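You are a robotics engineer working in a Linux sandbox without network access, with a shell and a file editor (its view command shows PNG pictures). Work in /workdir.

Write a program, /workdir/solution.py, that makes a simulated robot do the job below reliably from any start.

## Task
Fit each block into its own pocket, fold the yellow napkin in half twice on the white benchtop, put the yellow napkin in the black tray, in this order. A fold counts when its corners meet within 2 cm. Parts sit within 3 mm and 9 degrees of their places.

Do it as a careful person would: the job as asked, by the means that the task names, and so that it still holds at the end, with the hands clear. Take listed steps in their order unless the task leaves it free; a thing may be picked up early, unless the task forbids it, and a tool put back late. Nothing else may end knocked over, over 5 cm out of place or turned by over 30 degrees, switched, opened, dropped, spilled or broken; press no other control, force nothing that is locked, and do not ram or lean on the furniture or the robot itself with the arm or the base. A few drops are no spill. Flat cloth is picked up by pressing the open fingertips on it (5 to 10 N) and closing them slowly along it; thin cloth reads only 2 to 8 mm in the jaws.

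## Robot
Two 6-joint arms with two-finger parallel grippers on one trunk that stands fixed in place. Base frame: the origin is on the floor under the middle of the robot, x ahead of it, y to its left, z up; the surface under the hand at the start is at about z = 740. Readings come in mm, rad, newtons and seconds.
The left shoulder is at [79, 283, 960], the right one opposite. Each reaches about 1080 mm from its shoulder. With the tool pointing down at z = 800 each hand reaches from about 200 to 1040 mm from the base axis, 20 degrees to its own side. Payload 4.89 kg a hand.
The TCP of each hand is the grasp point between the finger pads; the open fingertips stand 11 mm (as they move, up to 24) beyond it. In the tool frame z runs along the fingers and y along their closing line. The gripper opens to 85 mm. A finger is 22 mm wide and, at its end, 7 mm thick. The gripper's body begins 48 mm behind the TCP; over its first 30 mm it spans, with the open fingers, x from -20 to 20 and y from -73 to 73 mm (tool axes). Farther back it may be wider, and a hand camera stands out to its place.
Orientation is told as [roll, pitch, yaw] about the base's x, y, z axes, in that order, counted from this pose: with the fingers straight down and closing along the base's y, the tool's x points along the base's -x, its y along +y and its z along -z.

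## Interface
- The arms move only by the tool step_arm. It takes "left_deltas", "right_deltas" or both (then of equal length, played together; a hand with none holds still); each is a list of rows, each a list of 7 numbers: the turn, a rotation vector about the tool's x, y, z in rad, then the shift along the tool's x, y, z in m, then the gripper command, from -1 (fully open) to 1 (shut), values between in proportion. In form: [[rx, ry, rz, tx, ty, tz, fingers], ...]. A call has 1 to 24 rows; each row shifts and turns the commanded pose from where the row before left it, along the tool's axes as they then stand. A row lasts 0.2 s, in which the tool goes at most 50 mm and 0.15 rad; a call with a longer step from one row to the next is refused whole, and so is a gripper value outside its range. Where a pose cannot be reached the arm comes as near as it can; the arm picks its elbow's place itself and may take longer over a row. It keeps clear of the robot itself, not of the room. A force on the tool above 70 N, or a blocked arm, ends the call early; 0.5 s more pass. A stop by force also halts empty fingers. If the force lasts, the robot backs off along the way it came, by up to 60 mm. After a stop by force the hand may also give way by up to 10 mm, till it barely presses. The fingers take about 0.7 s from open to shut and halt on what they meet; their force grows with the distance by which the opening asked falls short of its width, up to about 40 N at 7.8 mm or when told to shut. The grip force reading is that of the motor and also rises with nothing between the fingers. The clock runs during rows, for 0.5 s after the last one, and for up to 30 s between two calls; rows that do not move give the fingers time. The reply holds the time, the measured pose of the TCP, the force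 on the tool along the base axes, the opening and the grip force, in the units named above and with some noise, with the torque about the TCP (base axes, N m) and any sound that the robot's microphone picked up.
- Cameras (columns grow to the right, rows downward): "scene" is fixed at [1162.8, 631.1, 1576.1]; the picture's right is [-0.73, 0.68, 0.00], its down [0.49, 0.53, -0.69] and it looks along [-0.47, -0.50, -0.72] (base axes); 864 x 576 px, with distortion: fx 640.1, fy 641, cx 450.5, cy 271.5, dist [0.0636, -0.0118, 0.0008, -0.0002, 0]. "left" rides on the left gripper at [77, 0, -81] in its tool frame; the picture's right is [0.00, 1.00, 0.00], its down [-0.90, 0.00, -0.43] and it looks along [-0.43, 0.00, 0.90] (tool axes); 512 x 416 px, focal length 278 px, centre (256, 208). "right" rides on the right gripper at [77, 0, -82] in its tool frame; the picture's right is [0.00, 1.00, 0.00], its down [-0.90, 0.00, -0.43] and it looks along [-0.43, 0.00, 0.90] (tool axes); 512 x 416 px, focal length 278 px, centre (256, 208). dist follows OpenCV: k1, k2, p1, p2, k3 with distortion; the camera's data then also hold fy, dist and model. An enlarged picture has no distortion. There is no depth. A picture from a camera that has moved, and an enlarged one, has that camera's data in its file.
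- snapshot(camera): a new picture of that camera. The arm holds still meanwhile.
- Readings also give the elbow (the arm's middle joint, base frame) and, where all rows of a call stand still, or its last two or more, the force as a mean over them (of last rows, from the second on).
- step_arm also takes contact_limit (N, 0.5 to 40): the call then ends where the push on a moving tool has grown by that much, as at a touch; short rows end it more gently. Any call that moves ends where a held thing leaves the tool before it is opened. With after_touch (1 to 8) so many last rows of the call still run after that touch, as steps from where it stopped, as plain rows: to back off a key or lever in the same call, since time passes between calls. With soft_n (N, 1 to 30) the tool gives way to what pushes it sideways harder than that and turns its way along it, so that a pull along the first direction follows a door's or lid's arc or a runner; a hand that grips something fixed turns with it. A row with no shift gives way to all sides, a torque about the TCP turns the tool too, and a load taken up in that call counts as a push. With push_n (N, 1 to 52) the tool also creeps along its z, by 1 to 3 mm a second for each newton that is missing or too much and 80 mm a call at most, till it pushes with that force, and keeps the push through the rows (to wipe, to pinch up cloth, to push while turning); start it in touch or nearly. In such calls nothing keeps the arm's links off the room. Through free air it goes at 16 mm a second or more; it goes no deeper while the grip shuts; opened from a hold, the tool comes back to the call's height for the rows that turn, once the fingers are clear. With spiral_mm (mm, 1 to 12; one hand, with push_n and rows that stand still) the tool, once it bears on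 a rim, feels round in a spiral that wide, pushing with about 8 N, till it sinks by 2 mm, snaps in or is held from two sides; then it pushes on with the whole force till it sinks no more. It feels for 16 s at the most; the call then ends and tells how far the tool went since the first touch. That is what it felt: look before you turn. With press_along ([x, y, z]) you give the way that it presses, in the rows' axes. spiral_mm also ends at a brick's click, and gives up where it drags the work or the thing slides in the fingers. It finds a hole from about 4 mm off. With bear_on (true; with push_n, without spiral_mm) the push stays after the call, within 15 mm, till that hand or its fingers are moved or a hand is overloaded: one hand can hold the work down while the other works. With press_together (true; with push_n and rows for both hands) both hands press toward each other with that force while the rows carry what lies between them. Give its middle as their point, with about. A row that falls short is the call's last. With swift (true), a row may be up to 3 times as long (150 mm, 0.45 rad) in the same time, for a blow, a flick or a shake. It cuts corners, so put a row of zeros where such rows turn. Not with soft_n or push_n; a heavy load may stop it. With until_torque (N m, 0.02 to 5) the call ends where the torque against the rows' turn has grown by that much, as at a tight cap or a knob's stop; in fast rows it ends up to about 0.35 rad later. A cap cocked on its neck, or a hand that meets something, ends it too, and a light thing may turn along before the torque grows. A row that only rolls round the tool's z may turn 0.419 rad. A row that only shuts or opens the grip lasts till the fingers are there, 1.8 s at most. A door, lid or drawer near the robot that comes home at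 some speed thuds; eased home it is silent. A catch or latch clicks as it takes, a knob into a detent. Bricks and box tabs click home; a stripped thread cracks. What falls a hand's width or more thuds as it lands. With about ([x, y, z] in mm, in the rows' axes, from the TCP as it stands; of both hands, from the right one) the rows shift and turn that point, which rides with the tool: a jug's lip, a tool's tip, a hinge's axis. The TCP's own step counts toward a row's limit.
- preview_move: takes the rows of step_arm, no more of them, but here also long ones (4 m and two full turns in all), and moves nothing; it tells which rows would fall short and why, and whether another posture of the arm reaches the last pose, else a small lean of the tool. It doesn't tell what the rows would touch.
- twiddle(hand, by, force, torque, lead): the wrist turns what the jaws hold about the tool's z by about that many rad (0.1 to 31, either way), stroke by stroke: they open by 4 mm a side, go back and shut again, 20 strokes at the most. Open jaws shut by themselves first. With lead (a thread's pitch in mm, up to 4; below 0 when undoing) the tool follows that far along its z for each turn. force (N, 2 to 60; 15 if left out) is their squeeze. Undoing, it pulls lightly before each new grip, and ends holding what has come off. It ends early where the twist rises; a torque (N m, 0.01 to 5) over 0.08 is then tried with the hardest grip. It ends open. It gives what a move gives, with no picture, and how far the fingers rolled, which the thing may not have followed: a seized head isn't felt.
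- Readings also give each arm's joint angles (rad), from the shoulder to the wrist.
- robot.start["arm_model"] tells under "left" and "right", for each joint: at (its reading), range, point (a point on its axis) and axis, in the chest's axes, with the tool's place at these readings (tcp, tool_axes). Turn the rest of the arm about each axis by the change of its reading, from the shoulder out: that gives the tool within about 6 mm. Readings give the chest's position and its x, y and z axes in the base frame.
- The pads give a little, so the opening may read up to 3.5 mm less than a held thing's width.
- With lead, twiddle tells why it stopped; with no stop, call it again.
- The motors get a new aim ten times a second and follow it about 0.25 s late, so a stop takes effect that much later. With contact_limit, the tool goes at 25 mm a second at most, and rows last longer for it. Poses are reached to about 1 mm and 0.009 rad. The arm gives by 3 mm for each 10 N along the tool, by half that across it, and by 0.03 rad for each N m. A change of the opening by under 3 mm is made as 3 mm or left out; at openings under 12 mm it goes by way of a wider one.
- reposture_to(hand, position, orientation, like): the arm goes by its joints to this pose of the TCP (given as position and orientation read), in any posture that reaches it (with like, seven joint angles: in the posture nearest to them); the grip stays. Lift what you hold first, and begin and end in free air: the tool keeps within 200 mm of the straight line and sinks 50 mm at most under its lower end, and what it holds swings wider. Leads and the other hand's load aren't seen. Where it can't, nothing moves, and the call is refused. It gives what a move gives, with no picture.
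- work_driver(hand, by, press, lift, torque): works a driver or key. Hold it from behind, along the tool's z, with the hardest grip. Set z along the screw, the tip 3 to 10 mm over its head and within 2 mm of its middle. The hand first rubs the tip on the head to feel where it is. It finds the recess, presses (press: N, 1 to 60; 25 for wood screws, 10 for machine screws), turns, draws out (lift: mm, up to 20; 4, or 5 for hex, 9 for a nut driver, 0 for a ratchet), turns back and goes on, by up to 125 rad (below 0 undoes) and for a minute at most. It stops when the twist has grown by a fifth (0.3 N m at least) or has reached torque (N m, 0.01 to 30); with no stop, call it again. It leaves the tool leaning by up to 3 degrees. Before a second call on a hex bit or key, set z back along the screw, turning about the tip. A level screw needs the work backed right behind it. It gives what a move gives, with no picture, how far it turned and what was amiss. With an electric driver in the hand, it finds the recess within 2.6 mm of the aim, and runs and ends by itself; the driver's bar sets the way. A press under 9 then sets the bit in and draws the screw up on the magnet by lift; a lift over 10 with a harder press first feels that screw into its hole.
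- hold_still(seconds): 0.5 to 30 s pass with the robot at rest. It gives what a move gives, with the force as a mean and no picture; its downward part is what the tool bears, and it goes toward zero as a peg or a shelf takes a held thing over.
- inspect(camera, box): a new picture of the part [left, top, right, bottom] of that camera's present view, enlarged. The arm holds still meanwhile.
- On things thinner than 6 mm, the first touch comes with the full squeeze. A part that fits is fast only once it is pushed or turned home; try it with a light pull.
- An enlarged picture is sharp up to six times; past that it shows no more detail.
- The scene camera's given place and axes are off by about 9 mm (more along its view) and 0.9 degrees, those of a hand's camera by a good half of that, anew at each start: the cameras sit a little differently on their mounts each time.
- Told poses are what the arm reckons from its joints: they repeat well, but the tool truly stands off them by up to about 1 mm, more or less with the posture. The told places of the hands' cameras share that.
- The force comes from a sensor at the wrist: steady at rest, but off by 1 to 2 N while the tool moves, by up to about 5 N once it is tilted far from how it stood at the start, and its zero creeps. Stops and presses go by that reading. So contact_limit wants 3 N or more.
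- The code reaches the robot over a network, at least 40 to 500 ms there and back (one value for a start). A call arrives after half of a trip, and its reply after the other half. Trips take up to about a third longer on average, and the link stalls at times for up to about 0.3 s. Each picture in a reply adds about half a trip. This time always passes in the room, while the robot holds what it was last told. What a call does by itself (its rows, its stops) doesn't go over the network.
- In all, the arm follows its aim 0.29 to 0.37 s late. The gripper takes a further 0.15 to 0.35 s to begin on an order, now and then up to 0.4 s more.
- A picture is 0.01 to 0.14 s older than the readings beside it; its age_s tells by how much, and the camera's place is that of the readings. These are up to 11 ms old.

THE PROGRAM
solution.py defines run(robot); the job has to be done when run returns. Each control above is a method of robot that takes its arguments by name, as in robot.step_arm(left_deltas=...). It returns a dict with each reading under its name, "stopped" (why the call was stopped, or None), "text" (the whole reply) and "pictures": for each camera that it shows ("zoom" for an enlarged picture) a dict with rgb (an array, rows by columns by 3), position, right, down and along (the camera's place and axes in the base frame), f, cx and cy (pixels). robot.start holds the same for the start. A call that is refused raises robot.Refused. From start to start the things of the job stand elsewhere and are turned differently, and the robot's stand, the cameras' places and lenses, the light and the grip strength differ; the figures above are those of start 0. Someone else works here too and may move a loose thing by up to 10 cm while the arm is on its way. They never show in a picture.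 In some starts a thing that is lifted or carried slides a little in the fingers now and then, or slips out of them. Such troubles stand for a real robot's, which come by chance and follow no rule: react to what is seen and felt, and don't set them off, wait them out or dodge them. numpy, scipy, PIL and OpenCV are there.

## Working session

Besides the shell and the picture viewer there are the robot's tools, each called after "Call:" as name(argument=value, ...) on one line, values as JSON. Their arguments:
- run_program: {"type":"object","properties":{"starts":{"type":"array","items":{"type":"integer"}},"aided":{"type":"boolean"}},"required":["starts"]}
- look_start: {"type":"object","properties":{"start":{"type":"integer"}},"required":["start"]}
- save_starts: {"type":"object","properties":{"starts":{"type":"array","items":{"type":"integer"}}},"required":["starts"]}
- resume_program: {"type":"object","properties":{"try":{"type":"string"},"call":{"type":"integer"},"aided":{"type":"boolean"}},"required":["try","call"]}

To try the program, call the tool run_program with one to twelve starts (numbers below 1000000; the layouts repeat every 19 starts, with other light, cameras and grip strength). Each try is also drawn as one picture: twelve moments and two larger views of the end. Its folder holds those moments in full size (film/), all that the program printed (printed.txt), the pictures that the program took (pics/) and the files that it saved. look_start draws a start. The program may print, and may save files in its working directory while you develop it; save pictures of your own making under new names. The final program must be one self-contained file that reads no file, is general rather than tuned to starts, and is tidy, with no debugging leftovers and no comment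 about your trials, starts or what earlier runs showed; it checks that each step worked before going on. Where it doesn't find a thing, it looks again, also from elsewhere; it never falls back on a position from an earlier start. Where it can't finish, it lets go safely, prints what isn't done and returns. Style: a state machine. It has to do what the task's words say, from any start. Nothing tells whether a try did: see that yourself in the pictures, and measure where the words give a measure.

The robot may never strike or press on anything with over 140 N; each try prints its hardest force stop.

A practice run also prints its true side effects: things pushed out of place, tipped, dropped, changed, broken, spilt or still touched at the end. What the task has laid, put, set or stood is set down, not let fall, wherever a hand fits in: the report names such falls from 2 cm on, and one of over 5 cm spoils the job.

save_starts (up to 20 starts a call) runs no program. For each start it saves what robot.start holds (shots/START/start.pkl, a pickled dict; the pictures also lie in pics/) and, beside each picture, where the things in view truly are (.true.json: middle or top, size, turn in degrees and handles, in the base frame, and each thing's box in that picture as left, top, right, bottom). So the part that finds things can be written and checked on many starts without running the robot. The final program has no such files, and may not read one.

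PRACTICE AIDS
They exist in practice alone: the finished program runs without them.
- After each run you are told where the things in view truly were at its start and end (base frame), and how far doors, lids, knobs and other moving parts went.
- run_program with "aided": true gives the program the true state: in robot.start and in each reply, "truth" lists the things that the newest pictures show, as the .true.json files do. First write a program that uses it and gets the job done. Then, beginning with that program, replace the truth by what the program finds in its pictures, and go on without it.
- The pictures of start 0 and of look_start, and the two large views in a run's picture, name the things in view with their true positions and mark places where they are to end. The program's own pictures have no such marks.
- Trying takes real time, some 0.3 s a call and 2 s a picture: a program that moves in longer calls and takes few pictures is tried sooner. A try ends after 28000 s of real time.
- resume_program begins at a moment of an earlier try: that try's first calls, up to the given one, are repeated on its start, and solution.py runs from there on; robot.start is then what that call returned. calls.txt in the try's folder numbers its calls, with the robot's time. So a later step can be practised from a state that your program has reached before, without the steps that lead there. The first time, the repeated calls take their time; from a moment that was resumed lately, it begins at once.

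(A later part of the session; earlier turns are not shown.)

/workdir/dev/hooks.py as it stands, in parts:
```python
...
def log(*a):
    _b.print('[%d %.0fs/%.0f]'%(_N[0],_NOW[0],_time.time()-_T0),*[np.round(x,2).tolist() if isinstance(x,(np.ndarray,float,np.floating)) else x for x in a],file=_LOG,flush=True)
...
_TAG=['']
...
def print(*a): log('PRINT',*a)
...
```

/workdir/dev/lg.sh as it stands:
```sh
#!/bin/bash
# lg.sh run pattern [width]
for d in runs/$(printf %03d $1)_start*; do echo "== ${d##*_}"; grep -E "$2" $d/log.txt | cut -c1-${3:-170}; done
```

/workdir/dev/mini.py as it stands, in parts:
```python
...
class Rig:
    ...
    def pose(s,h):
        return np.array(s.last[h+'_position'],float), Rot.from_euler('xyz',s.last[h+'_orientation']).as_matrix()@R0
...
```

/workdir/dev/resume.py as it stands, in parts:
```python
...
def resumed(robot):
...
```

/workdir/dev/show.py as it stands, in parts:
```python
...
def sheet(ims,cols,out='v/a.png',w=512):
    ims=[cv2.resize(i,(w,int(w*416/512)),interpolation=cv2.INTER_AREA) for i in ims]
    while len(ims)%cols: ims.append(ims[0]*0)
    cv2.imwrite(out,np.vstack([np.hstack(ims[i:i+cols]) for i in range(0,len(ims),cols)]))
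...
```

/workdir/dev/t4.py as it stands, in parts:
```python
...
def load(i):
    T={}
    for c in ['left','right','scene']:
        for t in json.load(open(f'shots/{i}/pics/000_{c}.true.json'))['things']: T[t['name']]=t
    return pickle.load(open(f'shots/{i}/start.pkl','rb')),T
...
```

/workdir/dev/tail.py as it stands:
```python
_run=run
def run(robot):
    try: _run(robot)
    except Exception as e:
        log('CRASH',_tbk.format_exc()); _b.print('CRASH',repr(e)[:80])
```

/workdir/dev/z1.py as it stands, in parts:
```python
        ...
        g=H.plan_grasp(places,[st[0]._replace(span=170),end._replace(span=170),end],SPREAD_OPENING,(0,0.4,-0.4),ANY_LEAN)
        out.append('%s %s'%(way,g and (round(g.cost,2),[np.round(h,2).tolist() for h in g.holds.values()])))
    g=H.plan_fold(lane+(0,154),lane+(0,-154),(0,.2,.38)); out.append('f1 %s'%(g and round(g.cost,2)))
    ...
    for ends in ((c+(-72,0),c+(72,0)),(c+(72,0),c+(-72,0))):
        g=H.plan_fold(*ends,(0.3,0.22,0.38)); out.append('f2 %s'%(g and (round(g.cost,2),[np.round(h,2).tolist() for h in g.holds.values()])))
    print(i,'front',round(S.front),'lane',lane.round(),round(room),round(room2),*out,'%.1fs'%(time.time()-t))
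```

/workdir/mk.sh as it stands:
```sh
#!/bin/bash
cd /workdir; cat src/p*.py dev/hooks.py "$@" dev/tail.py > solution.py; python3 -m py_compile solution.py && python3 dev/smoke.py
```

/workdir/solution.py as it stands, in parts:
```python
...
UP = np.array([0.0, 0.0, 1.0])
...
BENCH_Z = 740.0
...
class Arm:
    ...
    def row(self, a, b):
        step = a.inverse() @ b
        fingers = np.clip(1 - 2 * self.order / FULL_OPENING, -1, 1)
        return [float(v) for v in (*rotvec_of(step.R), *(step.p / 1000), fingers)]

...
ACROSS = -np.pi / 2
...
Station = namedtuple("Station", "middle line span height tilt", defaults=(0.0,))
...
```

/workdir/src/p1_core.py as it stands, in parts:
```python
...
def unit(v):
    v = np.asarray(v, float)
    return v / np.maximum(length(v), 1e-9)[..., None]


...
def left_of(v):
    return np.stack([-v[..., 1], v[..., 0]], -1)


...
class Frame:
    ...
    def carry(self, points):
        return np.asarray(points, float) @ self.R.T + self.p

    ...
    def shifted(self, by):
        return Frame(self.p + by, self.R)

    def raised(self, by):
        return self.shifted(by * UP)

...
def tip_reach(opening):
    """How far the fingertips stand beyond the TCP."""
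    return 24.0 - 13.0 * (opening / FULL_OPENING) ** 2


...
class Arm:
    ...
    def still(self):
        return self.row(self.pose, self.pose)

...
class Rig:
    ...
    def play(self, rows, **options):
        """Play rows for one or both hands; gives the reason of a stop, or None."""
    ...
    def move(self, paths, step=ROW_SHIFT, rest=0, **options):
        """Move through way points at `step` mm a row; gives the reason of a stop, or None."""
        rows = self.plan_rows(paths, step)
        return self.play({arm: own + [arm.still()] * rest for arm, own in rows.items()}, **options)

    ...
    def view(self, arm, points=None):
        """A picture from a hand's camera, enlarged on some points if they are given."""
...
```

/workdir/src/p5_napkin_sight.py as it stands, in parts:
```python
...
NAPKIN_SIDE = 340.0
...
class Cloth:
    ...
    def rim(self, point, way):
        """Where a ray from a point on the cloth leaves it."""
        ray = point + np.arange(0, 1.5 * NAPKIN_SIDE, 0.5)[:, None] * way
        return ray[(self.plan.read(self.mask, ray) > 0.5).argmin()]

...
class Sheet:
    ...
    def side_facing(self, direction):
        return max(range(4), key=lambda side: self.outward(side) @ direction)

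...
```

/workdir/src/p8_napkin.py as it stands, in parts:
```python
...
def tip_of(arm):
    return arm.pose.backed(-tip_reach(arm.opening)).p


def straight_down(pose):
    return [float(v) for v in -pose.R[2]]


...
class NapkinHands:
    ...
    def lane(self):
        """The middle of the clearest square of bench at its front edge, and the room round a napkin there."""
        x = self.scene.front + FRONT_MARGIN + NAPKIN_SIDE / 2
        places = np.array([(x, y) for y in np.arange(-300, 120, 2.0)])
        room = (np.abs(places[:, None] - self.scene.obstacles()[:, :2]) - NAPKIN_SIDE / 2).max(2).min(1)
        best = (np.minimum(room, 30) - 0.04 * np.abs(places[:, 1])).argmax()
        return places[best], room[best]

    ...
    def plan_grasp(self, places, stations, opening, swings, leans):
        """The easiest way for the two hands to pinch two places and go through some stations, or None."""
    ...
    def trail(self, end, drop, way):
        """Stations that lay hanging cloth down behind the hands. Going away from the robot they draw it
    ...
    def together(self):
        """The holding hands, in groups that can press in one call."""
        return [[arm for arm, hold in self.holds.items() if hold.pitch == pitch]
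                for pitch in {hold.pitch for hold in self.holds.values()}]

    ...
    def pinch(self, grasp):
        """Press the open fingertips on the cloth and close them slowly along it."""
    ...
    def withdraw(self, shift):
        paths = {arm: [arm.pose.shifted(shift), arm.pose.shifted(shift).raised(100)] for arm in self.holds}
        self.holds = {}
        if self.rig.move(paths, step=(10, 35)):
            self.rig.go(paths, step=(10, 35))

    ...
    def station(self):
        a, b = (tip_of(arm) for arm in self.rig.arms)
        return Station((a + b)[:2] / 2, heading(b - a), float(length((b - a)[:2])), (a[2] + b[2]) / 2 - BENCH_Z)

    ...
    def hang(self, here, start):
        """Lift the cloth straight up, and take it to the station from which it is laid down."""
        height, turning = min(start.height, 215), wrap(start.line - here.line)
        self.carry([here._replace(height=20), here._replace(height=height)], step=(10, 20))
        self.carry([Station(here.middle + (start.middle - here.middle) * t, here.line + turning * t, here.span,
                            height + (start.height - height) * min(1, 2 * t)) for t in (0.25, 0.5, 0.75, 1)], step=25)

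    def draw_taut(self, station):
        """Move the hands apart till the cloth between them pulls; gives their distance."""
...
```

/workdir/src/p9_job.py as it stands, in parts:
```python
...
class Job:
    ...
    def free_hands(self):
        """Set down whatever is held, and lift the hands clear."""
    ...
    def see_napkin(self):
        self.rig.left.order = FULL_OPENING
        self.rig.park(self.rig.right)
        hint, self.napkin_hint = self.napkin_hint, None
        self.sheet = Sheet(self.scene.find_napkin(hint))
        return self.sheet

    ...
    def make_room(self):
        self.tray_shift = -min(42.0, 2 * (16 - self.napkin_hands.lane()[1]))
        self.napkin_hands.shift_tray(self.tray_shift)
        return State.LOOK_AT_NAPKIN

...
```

```bash
cd /workdir && sed -i "s/'f2 %s'%(g and (round(g.cost,2),\[np.round(h,2).tolist() for h in g.holds.values()\]))/'f2 '+str(g and (round(float(g.cost),2),[np.round(h,1).tolist() for h in g.holds.values()]))/; s/'%s %s'%(way,g and (round(g.cost,2),\[np.round(h,2).tolist() for h in g.holds.values()\]))/'%s %s'%(way,g and round(float(g.cost),2))/" dev/z1.py && python3 dev/z1.py
```

```text
0 front 574 lane [766. -76.] -11 10 1 0.4 -1 0.24 f1 0.0 f2 (0.0, [[0.0, -0.3], [3.1, -0.3]]) f2 None 0.4s
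1 front 424 lane [616. -24.] 31 31 1 0.24 -1 0.24 f1 0.0 f2 (0.0, [[0.0, -0.3], [3.1, -0.3]]) f2 (0.0, [[0.0, -0.3], [3.1, -0.3]]) 0.4s
2 front 474 lane [666. -76.] -11 11 1 0.24 -1 0.24 f1 0.0 f2 (0.0, [[0.0, -0.3], [3.1, -0.3]]) f2 (0.0, [[0.0, -0.3], [3.1, -0.3]]) 0.4s
3 front 474 lane [ 666. -132.] 31 31 1 0.24 -1 0.24 f1 0.0 f2 (0.0, [[0.0, -0.3], [3.1, -0.3]]) f2 (0.0, [[0.0, -0.3], [3.1, -0.3]]) 0.4s
4 front 424 lane [616.   0.] 11 11 1 0.24 -1 0.24 f1 0.0 f2 (0.0, [[0.0, -0.3], [3.1, -0.3]]) f2 (0.0, [[0.0, -0.3], [3.1, -0.3]]) 0.4s
5 front 224 lane [416.   0.] 41 41 1 0.24 -1 0.24 f1 0.0 f2 (0.0, [[0.0, -0.3], [3.1, -0.3]]) f2 (0.0, [[0.0, -0.3], [3.1, -0.3]]) 0.3s
6 front 524 lane [716. -52.] 5 14 1 0.24 -1 0.24 f1 0.0 f2 (0.0, [[0.0, -0.3], [3.1, -0.3]]) f2 (0.0, [[0.0, -0.3], [3.1, -0.3]]) 0.4s
7 front 474 lane [ 666. -132.] -16 5 1 0.24 -1 0.24 f1 0.0 f2 (0.0, [[0.0, -0.3], [3.1, -0.3]]) f2 (0.0, [[0.0, -0.3], [3.1, -0.3]]) 0.4s
8 front 274 lane [ 466. -154.] 30 30 1 0.24 -1 0.24 f1 0.0 f2 (0.0, [[0.0, -0.3], [3.1, -0.3]]) f2 (0.0, [[0.0, -0.3], [3.1, -0.3]]) 0.4s
9 front 424 lane [616. -30.] 14 14 1 0.24 -1 0.24 f1 0.0 f2 (0.0, [[0.0, -0.3], [3.1, -0.3]]) f2 (0.0, [[0.0, -0.3], [3.1, -0.3]]) 0.4s
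10 front 424 lane [616. -26.] -11 10 1 0.24 -1 0.24 f1 0.0 f2 (0.0, [[0.0, -0.3], [3.1, -0.3]]) f2 (0.0, [[0.0, -0.3], [3.1, -0.3]]) 0.4s
11 front 574 lane [766. -18.] 27 27 1 0.24 -1 0.24 f1 0.0 f2 (0.0, [[0.0, -0.3], [3.1, -0.3]]) f2 (0.0, [[0.0, -0.3], [3.1, -0.3]]) 0.4s
12 front 474 lane [666. -66.] 30 30 1 0.24 -1 0.24 f1 0.0 f2 (0.0, [[0.0, -0.3], [3.1, -0.3]]) f2 (0.0, [[0.0, -0.3], [3.1, -0.3]]) 0.4s
13 front 374 lane [566. -64.] 0 13 1 0.24 -1 0.24 f1 0.0 f2 (0.0, [[0.0, -0.3], [3.1, -0.3]]) f2 (0.0, [[0.0, -0.3], [3.1, -0.3]]) 0.4s
14 front 574 lane [ 766. -120.] 31 31 1 0.4 -1 0.4 f1 0.15 f2 (0.0, [[0.0, -0.3], [3.1, -0.3]]) f2 None 0.3s
15 front 574 lane [ 766. -222.] -2 9 1 0.82 -1 None f1 0.58 f2 (0.83, [[0.0, -0.4], [6.3, 0.3]]) f2 None 0.3s
16 front 574 lane [766. -76.] 17 17 1 0.4 -1 0.24 f1 0.0 f2 (0.0, [[0.0, -0.3], [3.1, -0.3]]) f2 None 0.3s
17 front 474 lane [ 666. -134.] 11 11 1 0.24 -1 0.24 f1 0.0 f2 (0.0, [[0.0, -0.3], [3.1, -0.3]]) f2 (0.0, [[0.0, -0.3], [3.1, -0.3]]) 0.4s
18 front 474 lane [666. -38.] 31 31 1 0.24 -1 0.24 f1 0.0 f2 (0.0, [[0.0, -0.3], [3.1, -0.3]]) f2 (0.0, [[0.0, -0.3], [3.1, -0.3]]) 0.4s
```

```bash
cd /workdir && ./mk.sh dev/resume.py
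```

```text
smoke ok
```

Call:
resume_program(try="009_start15", call=267, aided=true)

```text
start 15: the program ran to its end; ended at 1008 s after 183 calls; force stops 0; side effects: none; picture: runs/022_start15/film.png
truly, at the start (base frame, mm): block board middle [955.0, 77.0, 750.0], turned 40.0 degrees; square block middle [925.0, 253.0, 761.0], turned 166.0 degrees; round block middle [708.0, 32.0, 761.0], turned -103.0 degrees; hexagonal block middle [652.0, -49.0, 761.0], turned -45.0 degrees; triangular block middle [817.0, 362.0, 761.0], turned 133.0 degrees; oblong block middle [677.0, 112.0, 761.0], turned -30.0 degrees; half-round block middle [810.0, 13.0, 761.0], turned -86.0 degrees; pentagonal block middle [741.0, 303.0, 761.0], turned 18.0 degrees; oval block middle [792.0, 108.0, 761.0], turned -159.0 degrees; trapezoid block middle [647.0, 395.0, 761.0], turned -75.0 degrees; yellow napkin middle [818.0, -199.0, 760.0], its own corners [[808.0, -108.0, 741.0], [742.0, -179.0, 741.0], [819.0, -292.0, 741.0], [905.0, -139.0, 741.0]], 27% lying open; white benchtop top [925.0, -150.0, 740.0], turned -90.0 degrees; kit tray top [770.0, -485.0, 744.0], turned -90.0 degrees; black tray middle [770.0, -485.0, 755.0], turned -90.0 degrees
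truly, at the end (base frame, mm): block board middle [955.0, 77.0, 750.0], turned 40.0 degrees; square block middle [877.0, 84.0, 768.0], turned 129.0 degrees; round block middle [919.0, 120.0, 768.0], turned -95.0 degrees; hexagonal block middle [962.0, 155.0, 768.0], turned -20.0 degrees; triangular block middle [910.0, 37.0, 768.0], turned 160.0 degrees; oblong block middle [955.0, 78.0, 768.0], turned 39.0 degrees; half-round block middle [998.0, 114.0, 768.0], turned 40.0 degrees; pentagonal block middle [948.0, -1.0, 768.0], turned -32.0 degrees; oval block middle [991.0, 35.0, 768.0], turned -141.0 degrees; trapezoid block middle [1034.0, 70.0, 768.0], turned 40.0 degrees; yellow napkin middle [816.0, -194.0, 744.0], its own corners [[878.0, -29.0, 752.0], [681.0, -29.0, 746.0], [677.0, -360.0, 751.0], [849.0, -336.0, 752.0]], 72% lying open; white benchtop top [925.0, -150.0, 740.0], turned -90.0 degrees; kit tray top [771.0, -520.0, 744.0], turned -90.0 degrees
```

```bash
cd /workdir && dev/lg.sh 22 'STATE|NAP|CLOTH|LACKS|LEDGES|GAPS|PINCH|TAUT|PRINT|CRASH|GATH' 200
```

```text
== start15
[0 0s/3] STATE look_at_napkin 
[5 499s/9] NAP look_at_napkin [[915, -20, 744], [596, -30, 759], [598, -357, 756], [917, -350, 741]] open 0.97 top 759.0
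[5 499s/9] CLOTH area 0.92 sides [331, 324, 326, 323] misfit 7 hems [(325, 2), (320, 2), (317, 2), (185, 0)]
[5 499s/9] LACKS [[[0, 1, 1, 2, 3], [3, 2, 3, 0, 2]], [[13, 5, 3, 6, 15], [6, 3, 4, 4, 3]]]
[5 499s/9] STATE make_room 
[8 511s/21] STATE look_at_napkin 
[14 518s/30] NAP look_at_napkin [[915, -20, 744], [596, -30, 759], [598, -357, 756], [917, -350, 741]] open 0.97 top 759.0
[14 518s/30] CLOTH area 0.92 sides [331, 324, 326, 323] misfit 7 hems [(327, 2), (322, 2), (317, 2), (175, 0)]
[14 518s/30] LACKS [[[0, 1, 1, 3, 3], [2, 3, 2, 1, 2]], [[14, 6, 3, 6, 16], [5, 3, 2, 4, 4]]]
[14 518s/30] STATE spread 
[14 518s/30] PINCH line 0.00 cost 0.79 ('l', [887.0, -42.0], [0.4, -0.2], 'corner at 35') ('r', [887.0, -333.0], [3.14, -0.0], 'corner at 34')
[20 545s/86] PINCHED [1.9, 1.9]
[23 554s/111] TAUT 303.22
[30 573s/155] STATE look_at_napkin 
[36 582s/163] NAP look_at_napkin [[914, -52, 741], [609, -45, 752], [606, -381, 751], [900, -357, 741]] open 0.9 top 759.0
[36 582s/163] CLOTH area 0.88 sides [336, 306, 326, 303] misfit 11 hems [(342, 2), (302, 2), (295, 1), (200, 0)]
[36 582s/163] LACKS [[[3, 1, -1, 0, 1], [2, 1, 1, 1, 9]], [[4, 2, 2, 2, 6], [20, 27, 29, 29, 26]]]
[36 582s/163] STATE spread 
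[36 582s/164] PINCH line 1.57 cost 0.60 ('l', [627.0, -77.0], [0.0, -0.0], 'corner at 37') ('r', [888.0, -77.0], [3.14, -0.0], 'corner at 36')
[42 605s/198] PINCHED [2.2, 1.9]
[47 617s/237] TAUT 282.15
[52 631s/277] STATE look_at_napkin 
[56 639s/284] NAP look_at_napkin [[913, -352, 744], [917, -79, 741], [604, -66, 745], [610, -395, 741]] open 0.88 top 764.0
[56 639s/284] CLOTH area 0.87 sides [343, 307, 318, 300] misfit 13 hems [(327, 2), (305, 2), (270, 0), (260, 1)]
[56 639s/284] LACKS [[[2, 2, 2, 1, 0], [4, -3, -1, 4, 17]], [[2, 1, 2, 1, 2], [28, 30, 30, 31, 25]]]
[56 639s/284] STATE spread 
[56 639s/284] PINCH line 1.56 cost 0.60 ('l', [621.0, -97.0], [0.0, -0.0], 'corner at 35') ('r', [894.0, -100.0], [3.14, -0.0], 'corner at 32')
[62 660s/312] PINCHED [2.2, 1.9]
[67 672s/342] TAUT 297.04
[72 687s/379] STATE look_at_napkin 
[76 694s/385] NAP look_at_napkin [[609, -398, 747], [862, -364, 741], [916, -74, 741], [604, -72, 741]] open 0.88 top 767.0
[76 694s/385] CLOTH area 0.87 sides [302, 334, 303, 331] misfit 15 hems [(322, 2), (305, 1), (300, 2), (220, 0)]
[76 694s/385] LACKS [[[0, 1, 1, 3, 2], [38, 31, 34, 33, 24]], [[15, 0, 0, 3, 6], [2, 2, 1, 1, 3]]]
[76 694s/385] STATE spread 
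[76 694s/386] PINCH line 1.58 cost 0.60 ('l', [622.0, -100.0], [0.0, -0.0], 'corner at 34') ('r', [896.0, -98.0], [3.14, -0.0], 'corner at 31')
[81 722s/441] PINCHED [1.9, 2.2]
[84 732s/466] TAUT 289.62
[89 745s/499] STATE look_at_napkin 
[93 753s/506] NAP look_at_napkin [[607, -59, 745], [612, -387, 741], [929, -381, 750], [923, -68, 741]] open 0.88 top 762.0
[93 753s/506] CLOTH area 0.86 sides [334, 318, 299, 298] misfit 30 hems [(325, 2), (310, 2), (217, 0), (80, 0)]
[93 753s/506] LACKS [[[1, 1, 0, 0, 1], [5, 10, 17, 27, 32]], [[3, 1, 0, 2, 2], [15, 23, 28, 30, 18]]]
[93 753s/506] STATE spread 
[93 753s/507] PINCH line 1.56 cost 0.60 ('l', [623.0, -90.0], [0.0, -0.0], 'corner at 36') ('r', [902.0, -94.0], [3.14, -0.0], 'corner at 34')
[98 779s/547] PINCHED [2.2, 3.0]
[103 791s/583] TAUT 302.1
[108 805s/621] STATE look_at_napkin 
[112 812s/627] NAP look_at_napkin [[912, -66, 743], [605, -65, 741], [612, -397, 751], [875, -377, 741]] open 0.9 top 762.0
[112 812s/627] CLOTH area 0.88 sides [333, 302, 332, 305] misfit 6 hems [(337, 2), (325, 1), (307, 2), (297, 2)]
[112 812s/627] LACKS [[[2, 1, 0, 0, 0], [4, 2, 1, 2, 5]], [[3, 2, 1, 2, 1], [35, 31, 31, 31, 30]]]
[112 812s/627] STATE spread 
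[112 812s/627] PINCH line 0.01 cost 0.79 ('l', [875.0, -77.0], [0.4, -0.2], 'corner at 38') ('r', [879.0, -375.0], [3.14, -0.0], 'corner at 5')
[118 839s/675] PINCHED [1.9, 3.0]
[121 848s/699] TAUT 312.07
[128 867s/742] STATE look_at_napkin 
[134 877s/750] NAP look_at_napkin [[859, -50, 741], [645, -49, 741], [648, -381, 750], [914, -373, 745]] open 0.82 top 765.0
[134 877s/750] CLOTH area 0.81 sides [334, 295, 333, 264] misfit 9 hems [(340, 2), (300, 2), (255, 1), (127, 0)]
[134 877s/750] STATE spread 
[134 877s/750] PINCH line 0.14 cost 0.79 ('l', [871.0, -68.0], [0.4, -0.2], 'corner at 22') ('r', [914.0, -363.0], [3.14, -0.0], 'corner at 10')
[140 904s/811] PINCHED [3.7, 3.0]
[144 915s/841] TAUT 314.98
[151 933s/894] STATE look_at_napkin 
[157 943s/903] NAP look_at_napkin [[891, -47, 750], [708, -40, 741], [642, -350, 749], [892, -366, 756]] open 0.76 top 763.0
[157 943s/903] CLOTH area 0.75 sides [270, 333, 263, 331] misfit 21 hems [(317, 1), (310, 1), (247, 1), (217, 0)]
[157 943s/903] STATE spread 
[157 943s/903] PINCH line -0.10 cost 0.96 ('l', [905.0, -89.0], [0.4, -0.52], 'corner at 44') ('r', [877.0, -364.0], [3.14, -0.0], 'corner at 16')
[163 969s/955] PINCHED [3.3, 1.5]
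[166 979s/986] TAUT 292.32
[173 998s/1037] STATE look_at_napkin 
[179 1007s/1044] NAP look_at_napkin [[878, -29, 752], [681, -29, 746], [677, -360, 751], [849, -336, 752]] open 0.72 top 764.0
[179 1007s/1044] CLOTH area 0.71 sides [236, 342, 262, 329] misfit 20 hems [(342, 2), (242, 1), (235, 0), (150, 1)]
[179 1007s/1044] PRINT GIVE_UP 9
```

```bash
cd /workdir && ls runs/022_start15/k | tr '\n' ' '; python3 dev/sh.py 5 380 22_15 look,check,h_,s_,p_
```

```text
002.pkl 004.pkl 005.pkl 011.pkl 013.pkl 014.pkl 033.pkl 035.pkl 036.pkl 055.pkl 056.pkl 075.pkl 076.pkl 092.pkl 093.pkl 111.pkl 112.pkl 131.pkl 133.pkl 134.pkl 154.pkl 156.pkl 157.pkl 176.pkl 178.pkl 179.pkl 
```

```bash
cd /workdir && python3 dev/sh.py 3 600 22_15 14,36,56,76,93,112,134,157,179
```

```text
(no output)
```

View /workdir/v/a.png

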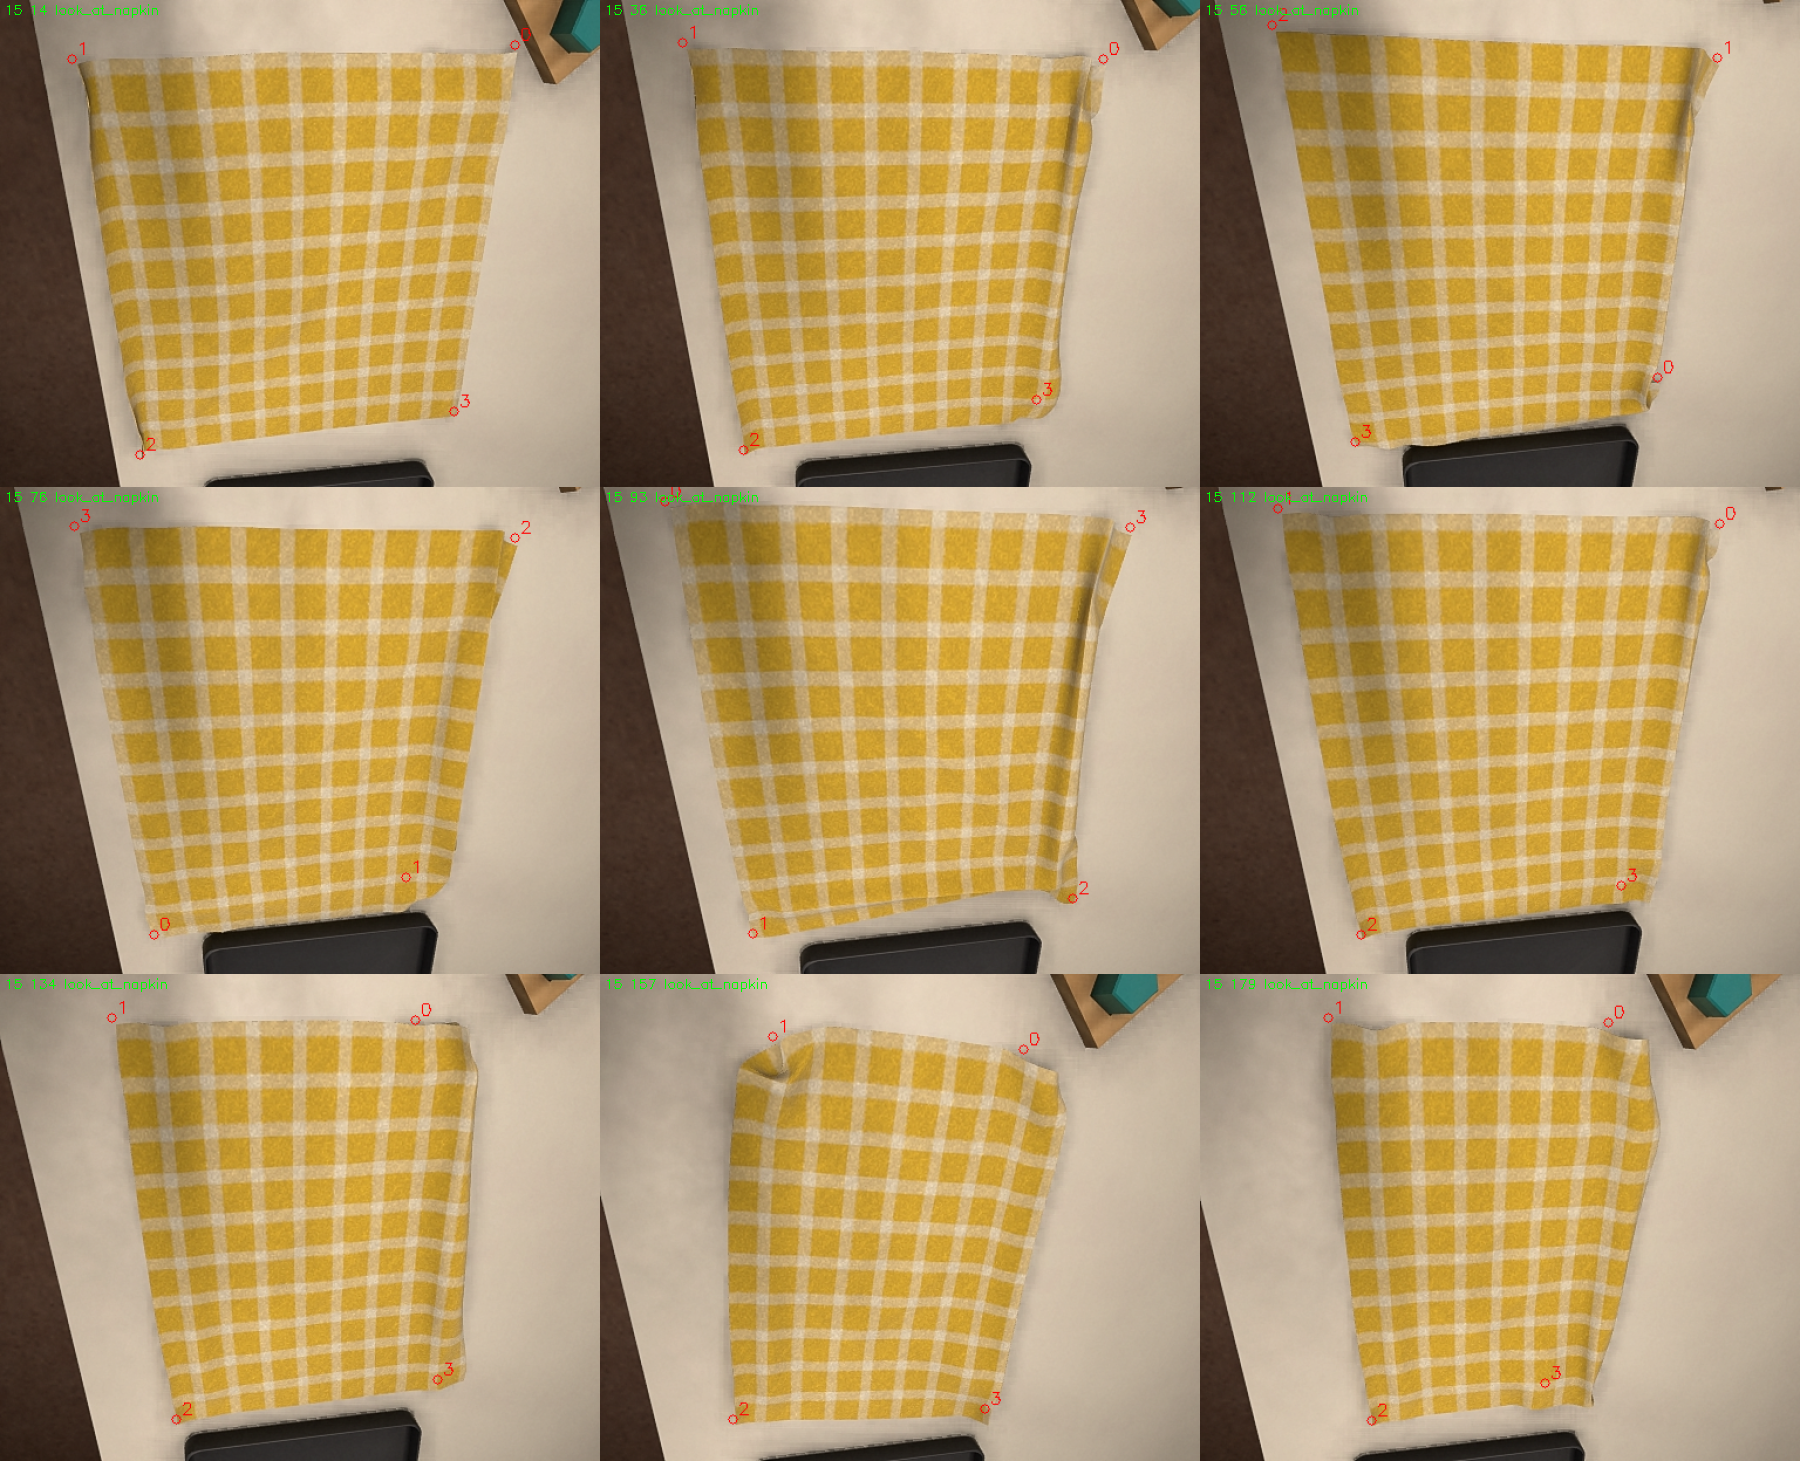

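```bash
cd /workdir && grep -E '^\[(1[5-9]|2[0-9]|3[0-1]) ' runs/022_start15/log.txt | cut -c1-330; ls runs/022_start15 runs/022_start15/film; sed -n 28,32p runs/022_start15/calls.txt | cut -c1-200
```

```text
[15 523s/35]   step_arm 15  l p[885.9, -36.1, 833.7] a[-1.169, -0.195, 0.003] f[-1.1, 0.9, 0.2] w37.7 r p[888.0, -332.8, 833.3] a[1.573, 0.002, -0.002] f[-0.2, -0.8, -0.1] w38.1
[16 524s/36]   step_arm 2  l p[885.5, -38.2, 798.5] a[-1.169, -0.204, 0.004] f[-0.7, 0.7, 0.9] w38.1 r p[887.2, -333.9, 796.6] a[1.573, 0.002, -0.002] f[-0.3, -0.7, 0.1] w38.1
[17 527s/40]   step_arm 9 {'contact_limit': 4} l p[885.3, -38.3, 765.5] a[-1.168, -0.204, -0.005] f[-1.3, 0.5, 2.2] w38.1 stopped in row 9 (left hand): the force on the tool changed by as much as was asked; the commanded pose now lies on the row's line, as far along as the tool got
[18 535s/61]   step_arm 7 {'push_n': 7.0, 'press_along': [0.19866933079506122, -0.0, 0.9800665778412416]} l p[886.5, -38.3, 766.7] a[-1.173, -0.202, -0.005] f[-1.5, 0.7, 6.8] w1.9
[19 537s/66]   step_arm 9 {'contact_limit': 4} r p[887.3, -333.5, 764.4] a[1.573, 0.002, -0.002] f[-0.1, -0.4, 0.6] w38.1 stopped in row 9 (right hand): the force on the tool changed by as much as was asked; the commanded pose now lies on the row's line, as far along as the tool got
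[20 545s/86]   step_arm 7 {'push_n': 7.0, 'press_along': [-0.0, -0.0, 1.0]} r p[888.1, -333.2, 765.9] a[1.573, -0.001, -0.005] f[-1.2, -0.4, 7.1] w1.9
[20 545s/86] PINCHED [1.9, 1.9]
[21 548s/95]   step_arm 12  l p[882.6, -41.8, 979.0] a[-1.197, -0.298, 0.117] f[-1.0, 1.1, 0.0] w1.9 r p[888.2, -327.8, 975.4] a[1.572, 0.002, 0.002] f[0.0, -0.5, -0.6] w1.5
[22 553s/107]   step_arm 18  l p[525.9, -73.3, 1120.7] a[-1.173, -0.206, 0.005] f[-0.4, 0.6, 0.3] w1.9 r p[529.0, -357.9, 1119.4] a[1.572, 0.002, 0.0] f[-0.1, -0.2, 0.1] w1.5
[23 554s/111]   step_arm 8 {'contact_limit': 3.5} l p[525.7, -61.9, 1120.3] a[-1.173, -0.207, 0.002] f[-1.1, -1.1, 0.4] w1.9 r p[528.5, -369.6, 1119.3] a[1.572, 0.002, 0.002] f[-0.2, 1.1, -0.2] w1.5 stopped in row 5 (right hand): the force on the tool changed by as much as was asked; the commanded pose now lies on the row's line
[23 554s/111] TAUT 303.22
[24 560s/127]   step_arm 24  l p[797.4, -63.7, 846.7] a[-1.171, -0.192, -0.009] f[-1.3, -0.1, 0.0] w1.9 r p[800.9, -366.2, 846.1] a[1.567, -0.002, 0.003] f[-0.3, 0.0, 0.1] w1.5
[25 562s/133]   step_arm 6  l p[882.7, -62.6, 771.5] a[-1.177, -0.227, 0.035] f[-1.0, 0.8, 0.1] w1.9 r p[887.4, -365.8, 772.6] a[1.567, -0.002, 0.003] f[-0.5, -0.4, 1.3] w1.5
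[26 564s/136]   step_arm 4 {'contact_limit': 3} l p[882.7, -62.8, 767.5] a[-1.177, -0.229, 0.035] f[-0.8, 0.4, 1.5] w1.9 stopped in row 3 (left hand): the force on the tool changed by as much as was asked; the commanded pose now lies on the row's line, as far along as the tool got
[27 567s/143]   step_arm 12 {'push_n': 5, 'press_along': [0.22700374331370848, -0.0340793271408739, 0.9732974365440347]} l p[901.3, -54.3, 765.0] a[-1.175, -0.223, 0.028] f[-2.4, -0.1, 4.9] w44.4
[28 568s/145]   step_arm 4 {'contact_limit': 3} r p[887.2, -365.8, 766.5] a[1.567, -0.002, 0.002] f[-0.8, -0.6, 2.0] w1.5 stopped in row 4 (right hand): the force on the tool changed by as much as was asked; the commanded pose now lies on the row's line, as far along as the tool got
[29 571s/152]   step_arm 12 {'push_n': 5, 'press_along': [0.0019999986666669333, -0.001999994666670933, 0.9999960000053333]} r p[907.2, -365.3, 762.9] a[1.569, -0.005, 0.011] f[-2.4, -0.3, 6.7] w45.1
[30 573s/155]   step_arm 5  l p[891.4, -48.1, 879.3] a[-1.175, -0.223, 0.028] f[-0.7, 0.3, 0.2] w44.0 r p[906.3, -365.2, 875.3] a[1.567, -0.005, 0.003] f[0.1, -0.3, -0.1] w44.8
[30 573s/155] STATE look_at_napkin 
[31 577s/157]   step_arm 16  r p[380.6, -538.9, 1050.5] a[-0.002, -0.002, -0.002] f[-1.0, -0.5, -0.6] w44.8
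runs/022_start15:
calls.txt
film
film.png
k
log.txt
pics
printed.txt
shim.pkl
solution.py

runs/022_start15/film:
00_494s.png
01_496s.png
02_524s.png
03_553s.png
04_613s.png
05_646s.png
06_722s.png
07_760s.png
08_846s.png
09_894s.png
10_991s.png
11_1008s.png
28 44.7 s step_arm
29 44.8 s inspect
30 48.1 s step_arm
31 48.2 s snapshot
32 51.2 s step_arm
```

```bash
cd /workdir && python3 - <<'EOF'
import pickle,cv2,numpy as np
ims=[]
for n in (36,56,93):
    k=pickle.load(open(f'runs/022_start15/k/{n:03d}.pkl','rb')); im=cv2.imdecode(k['data']['rgb'],1)[...,::-1]
    h,w=im.shape[:2]; print(h,w)
    ims.append(cv2.resize(im[:, int(w*.62):],None,fx=800/h,fy=800/h,interpolation=cv2.INTER_CUBIC))
cv2.imwrite('v/a.png',np.hstack(ims))
EOF
```

```text
416 512
416 512
416 512
```

View /workdir/v/a.png

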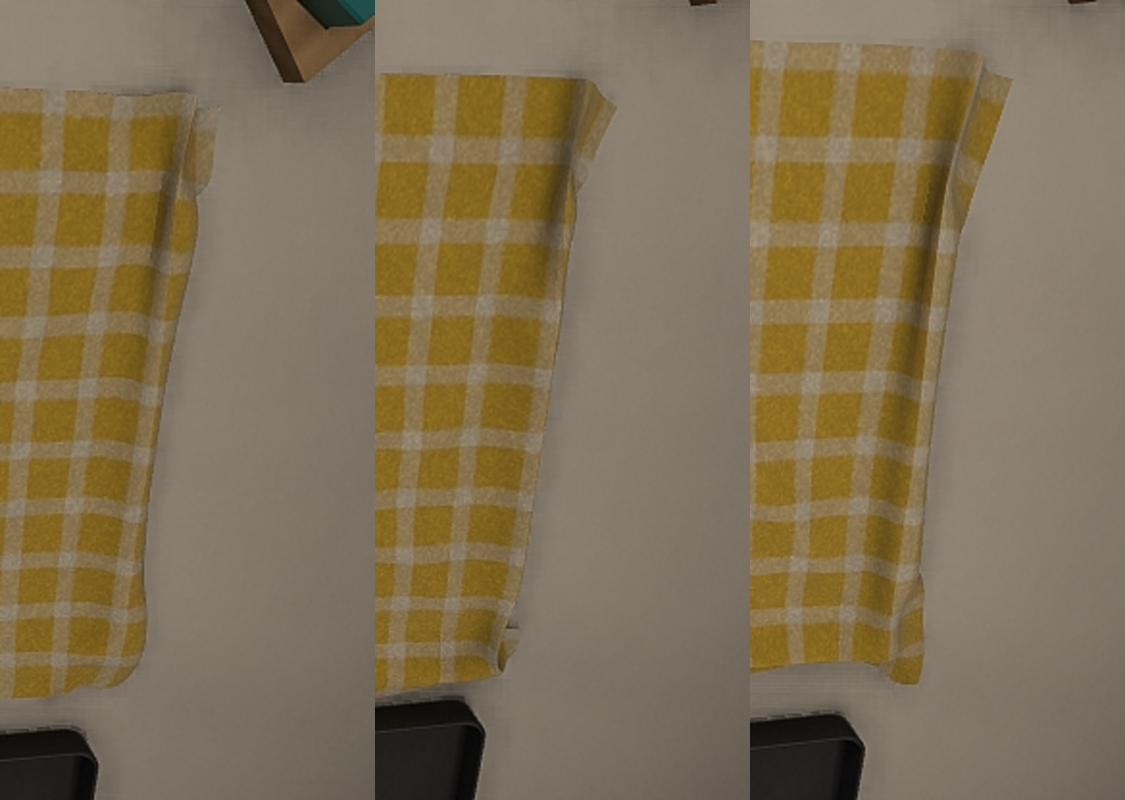

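```bash
cd /workdir && cat > dev/x2.py <<'EOF'
def shot(H,tag):
    a=H.rig.right; t=_TAG[0]; _TAG[0]=tag; p=tip_of(a); y=a.pose.R[:,1]; H.rig.view(a,np.array([p+75*y,p-75*y,p+UP*40,p-UP*30])); _TAG[0]=t
def trial(job,inset,back,tilt,stroke,apart,force,h0,pics=True):
    H=job.napkin_hands; rig=job.rig; left,right=rig.arms; sheet=job.sheet; lane,_=H.lane()
    log('TRIAL',inset,back,tilt,stroke,apart,force,h0)
    k=sheet.side_facing((0,1)); a,b=sheet.corners[k],sheet.corners[(k+1)%4]; w=unit(b-a); n=left_of(w)
    a=sheet.cloth.rim(a+60*w+inset*n,-w)+20*w; b=sheet.cloth.rim(b-60*w+inset*n,w)-20*w
    places={left:b,right:a}; widest=NAPKIN_SIDE-36; drop=NAPKIN_SIDE-inset
    x0=lane[0]+170-inset-19-30
    end=Station(np.array([x0,lane[1]]),ACROSS,widest,8)
    st=H.trail(end,drop,AWAY)
    g=H.plan_grasp(places,[st[0],end],SPREAD_OPENING,(0,),ANY_LEAN)
    H.pinch(g); here=H.station(); H.hang(here._replace(span=here.span-10),st[0])
    span=min(H.draw_taut(st[0])-8,widest+4); end=end._replace(span=span)
    st=H.trail(end,drop,AWAY)[:-3]+[end._replace(height=h0,tilt=tilt)]
    H.carry(st)
    if pics: shot(H,'e1')
    H.carry([end._replace(middle=end.middle-(back,0),height=8,tilt=tilt),end._replace(middle=end.middle-(back,0),height=7)],step=8)
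    if pics: shot(H,'e2')
    for arms in H.together():
        rig.move({arm: [arm.pose.raised(BENCH_Z - 8 - tip_of(arm)[2])] for arm in arms}, step=5, contact_limit=3)
    arms=list(H.holds)
    rows = {arm: [] for arm in arms}
    orders = (3, *np.arange(13, SPREAD_OPENING + 1, 6.25))
    for (before, after), arm in product(zip(orders, orders[1:]), arms):
        arm.order = after
        rows[arm] += [arm.row(arm.pose, arm.pose.shifted(np.array([(after-before)/2,0,tip_reach(after) - tip_reach(before)]))), arm.still()]
    down=straight_down(right.pose)
    rig.play(rows, push_n=force, press_along=down)
    if pics: shot(H,'e3')
    rig.move({arm:[arm.pose.shifted((stroke,arm.side*apart,0))] for arm in arms},step=8,push_n=force,press_along=down)
    if pics: shot(H,'e4')
    H.withdraw(15*UP)
    job.napkin_hint=lane; _TAG[0]='look'; job.see_napkin()
def run(robot):
    job=resumed(robot); job.see_napkin(); job.make_room(); job.see_napkin()
    for v in VARIANTS:
        try: trial(job,*v)
        except Trouble as e: print(e); job.free_hands(); job.see_napkin()
EOF
echo 'VARIANTS=[(30,25,0,55,5,5,45),(45,40,0,70,5,5,60),(30,10,0.5,40,5,7,40),(36,45,0,75,8,7,50)]' > dev/var.py; ./mk.sh dev/resume.py dev/x2.py dev/var.py
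```

```text
smoke ok
```

Call:
resume_program(try="009_start15", call=267, aided=true)

```text
start 15: the program ran to its end; ended at 762 s after 126 calls; force stops 0; side effects: none; picture: runs/023_start15/film.png
truly, at the start (base frame, mm): block board middle [955.0, 77.0, 750.0], turned 40.0 degrees; square block middle [925.0, 253.0, 761.0], turned 166.0 degrees; round block middle [708.0, 32.0, 761.0], turned -103.0 degrees; hexagonal block middle [652.0, -49.0, 761.0], turned -45.0 degrees; triangular block middle [817.0, 362.0, 761.0], turned 133.0 degrees; oblong block middle [677.0, 112.0, 761.0], turned -30.0 degrees; half-round block middle [810.0, 13.0, 761.0], turned -86.0 degrees; pentagonal block middle [741.0, 303.0, 761.0], turned 18.0 degrees; oval block middle [792.0, 108.0, 761.0], turned -159.0 degrees; trapezoid block middle [647.0, 395.0, 761.0], turned -75.0 degrees; yellow napkin middle [818.0, -199.0, 760.0], its own corners [[808.0, -108.0, 741.0], [742.0, -179.0, 741.0], [819.0, -292.0, 741.0], [905.0, -139.0, 741.0]], 27% lying open; white benchtop top [925.0, -150.0, 740.0], turned -90.0 degrees; kit tray top [770.0, -485.0, 744.0], turned -90.0 degrees; black tray middle [770.0, -485.0, 755.0], turned -90.0 degrees
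truly, at the end (base frame, mm): block board middle [955.0, 77.0, 750.0], turned 40.0 degrees; square block middle [877.0, 84.0, 768.0], turned 129.0 degrees; round block middle [919.0, 119.0, 768.0], turned -95.0 degrees; hexagonal block middle [962.0, 155.0, 768.0], turned -21.0 degrees; triangular block middle [910.0, 37.0, 768.0], turned 160.0 degrees; oblong block middle [955.0, 77.0, 768.0], turned 39.0 degrees; half-round block middle [997.0, 114.0, 768.0], turned 40.0 degrees; pentagonal block middle [948.0, 0.0, 768.0], turned -33.0 degrees; oval block middle [990.0, 34.0, 768.0], turned -141.0 degrees; trapezoid block middle [1034.0, 69.0, 768.0], turned 40.0 degrees; yellow napkin middle [797.0, -227.0, 742.0], its own corners [[912.0, -53.0, 741.0], [626.0, -95.0, 745.0], [667.0, -399.0, 741.0], [929.0, -375.0, 741.0]], 82% lying open; white benchtop top [925.0, -150.0, 740.0], turned -90.0 degrees; kit tray top [770.0, -520.0, 744.0], turned -90.0 degrees
```

```bash
cd /workdir && dev/lg.sh 23 'TRIAL|NAP|LACKS|PINCHED|PRINT|CRASH' 200; python3 dev/sh.py 5 360 23_15 e,look x; python3 - <<'EOF'
import pickle,glob
print([(f[-7:-4],pickle.load(open(f,'rb'))['tag']) for f in sorted(glob.glob('/workdir/runs/023_start15/k/*.pkl'))])
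EOF
```

```text
== start15
[5 499s/8] NAP  [[915, -20, 744], [596, -30, 759], [598, -357, 756], [917, -350, 741]] open 0.97 top 759.0
[5 499s/8] LACKS [[[1, 1, 1, 2, 3], [2, 2, 3, 0, 2]], [[14, 5, 3, 5, 15], [6, 3, 2, 4, 4]]]
[14 518s/23] NAP make_room [[915, -20, 744], [596, -30, 759], [598, -357, 756], [917, -350, 741]] open 0.97 top 759.0
[14 518s/23] LACKS [[[1, 0, 1, 2, 3], [3, 2, 1, 0, 3]], [[13, 5, 3, 6, 15], [6, 3, 3, 3, 4]]]
[14 518s/23] TRIAL 30 25 0 55 5 5 45
[18 534s/45] PINCHED [2.2, 3.7]
[21 543s/67] NAP h_make_room [[534, -375, 1077], [546, -54, 1106], [527, -31, 829], [532, -350, 807]] open 0.12 top 1116.0
[40 574s/129] NAP look [[938, -356, 744], [913, -36, 743], [608, -69, 757], [645, -386, 741]] open 0.87 top 760.0
[40 574s/129] TRIAL 45 40 0 70 5 5 60
[44 591s/152] PINCHED [2.2, 1.9]
[47 600s/170] NAP h_look [[513, -350, 796], [550, -350, 1085], [545, -76, 1051], [537, -58, 816]] open 0.15 top 1095.0
[65 631s/230] NAP look [[665, -378, 748], [911, -362, 755], [900, -44, 743], [654, -47, 741]] open 0.76 top 764.0
[65 631s/230] TRIAL 30 10 0.5 40 5 7 40
[72 658s/272] PINCHED [1.9, 1.9]
[75 667s/295] NAP h_look [[560, -82, 815], [526, -349, 799], [528, -333, 1090], [535, -100, 1079]] open 0.15 top 1109.0
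[95 701s/362] NAP look [[619, -22, 748], [617, -345, 742], [902, -361, 741], [922, -33, 741]] open 0.91 top 757.0
[95 701s/362] LACKS [[[3, 2, 1, 1, 0], [25, 25, 25, 21, 24]], [[2, 0, 1, 3, 4], [3, 2, 0, 1, 0]]]
[95 701s/362] TRIAL 36 45 0 75 8 7 50
[99 720s/384] PINCHED [2.2, 2.2]
[102 729s/406] NAP h_look [[540, -68, 1076], [533, -76, 808], [542, -366, 810], [545, -367, 1086]] open 0.14 top 1113.0
[122 761s/484] NAP look [[912, -53, 741], [626, -95, 745], [667, -399, 741], [929, -375, 741]] open 0.82 top 756.0
[('002', ''), ('004', ''), ('005', ''), ('011', 'make_room'), ('013', 'make_room'), ('014', 'make_room'), ('021', 'h_make_room'), ('026', 'e1'), ('028', 'e2'), ('031', 'e3'), ('033', 'e4'), ('037', 'look'), ('039', 'look'), ('040', 'look'), ('047', 'h_look'), ('051', 'e1'), ('053', 'e2'), ('056', 'e3'), ('058', 'e4'), ('062', 'look'), ('064', 'look'), ('065', 'look'), ('075', 'h_look'), ('080', 'e1'), ('082', 'e2'), ('086', 'e3'), ('088', 'e4'), ('092', 'look'), ('094', 'look'), ('095', 'look'), ('102', 'h_look'), ('108', 'e1'), ('110', 'e2'), ('113', 'e3'), ('115', 'e4'), ('119', 'look'), ('121', 'look'), ('122', 'look')]
```

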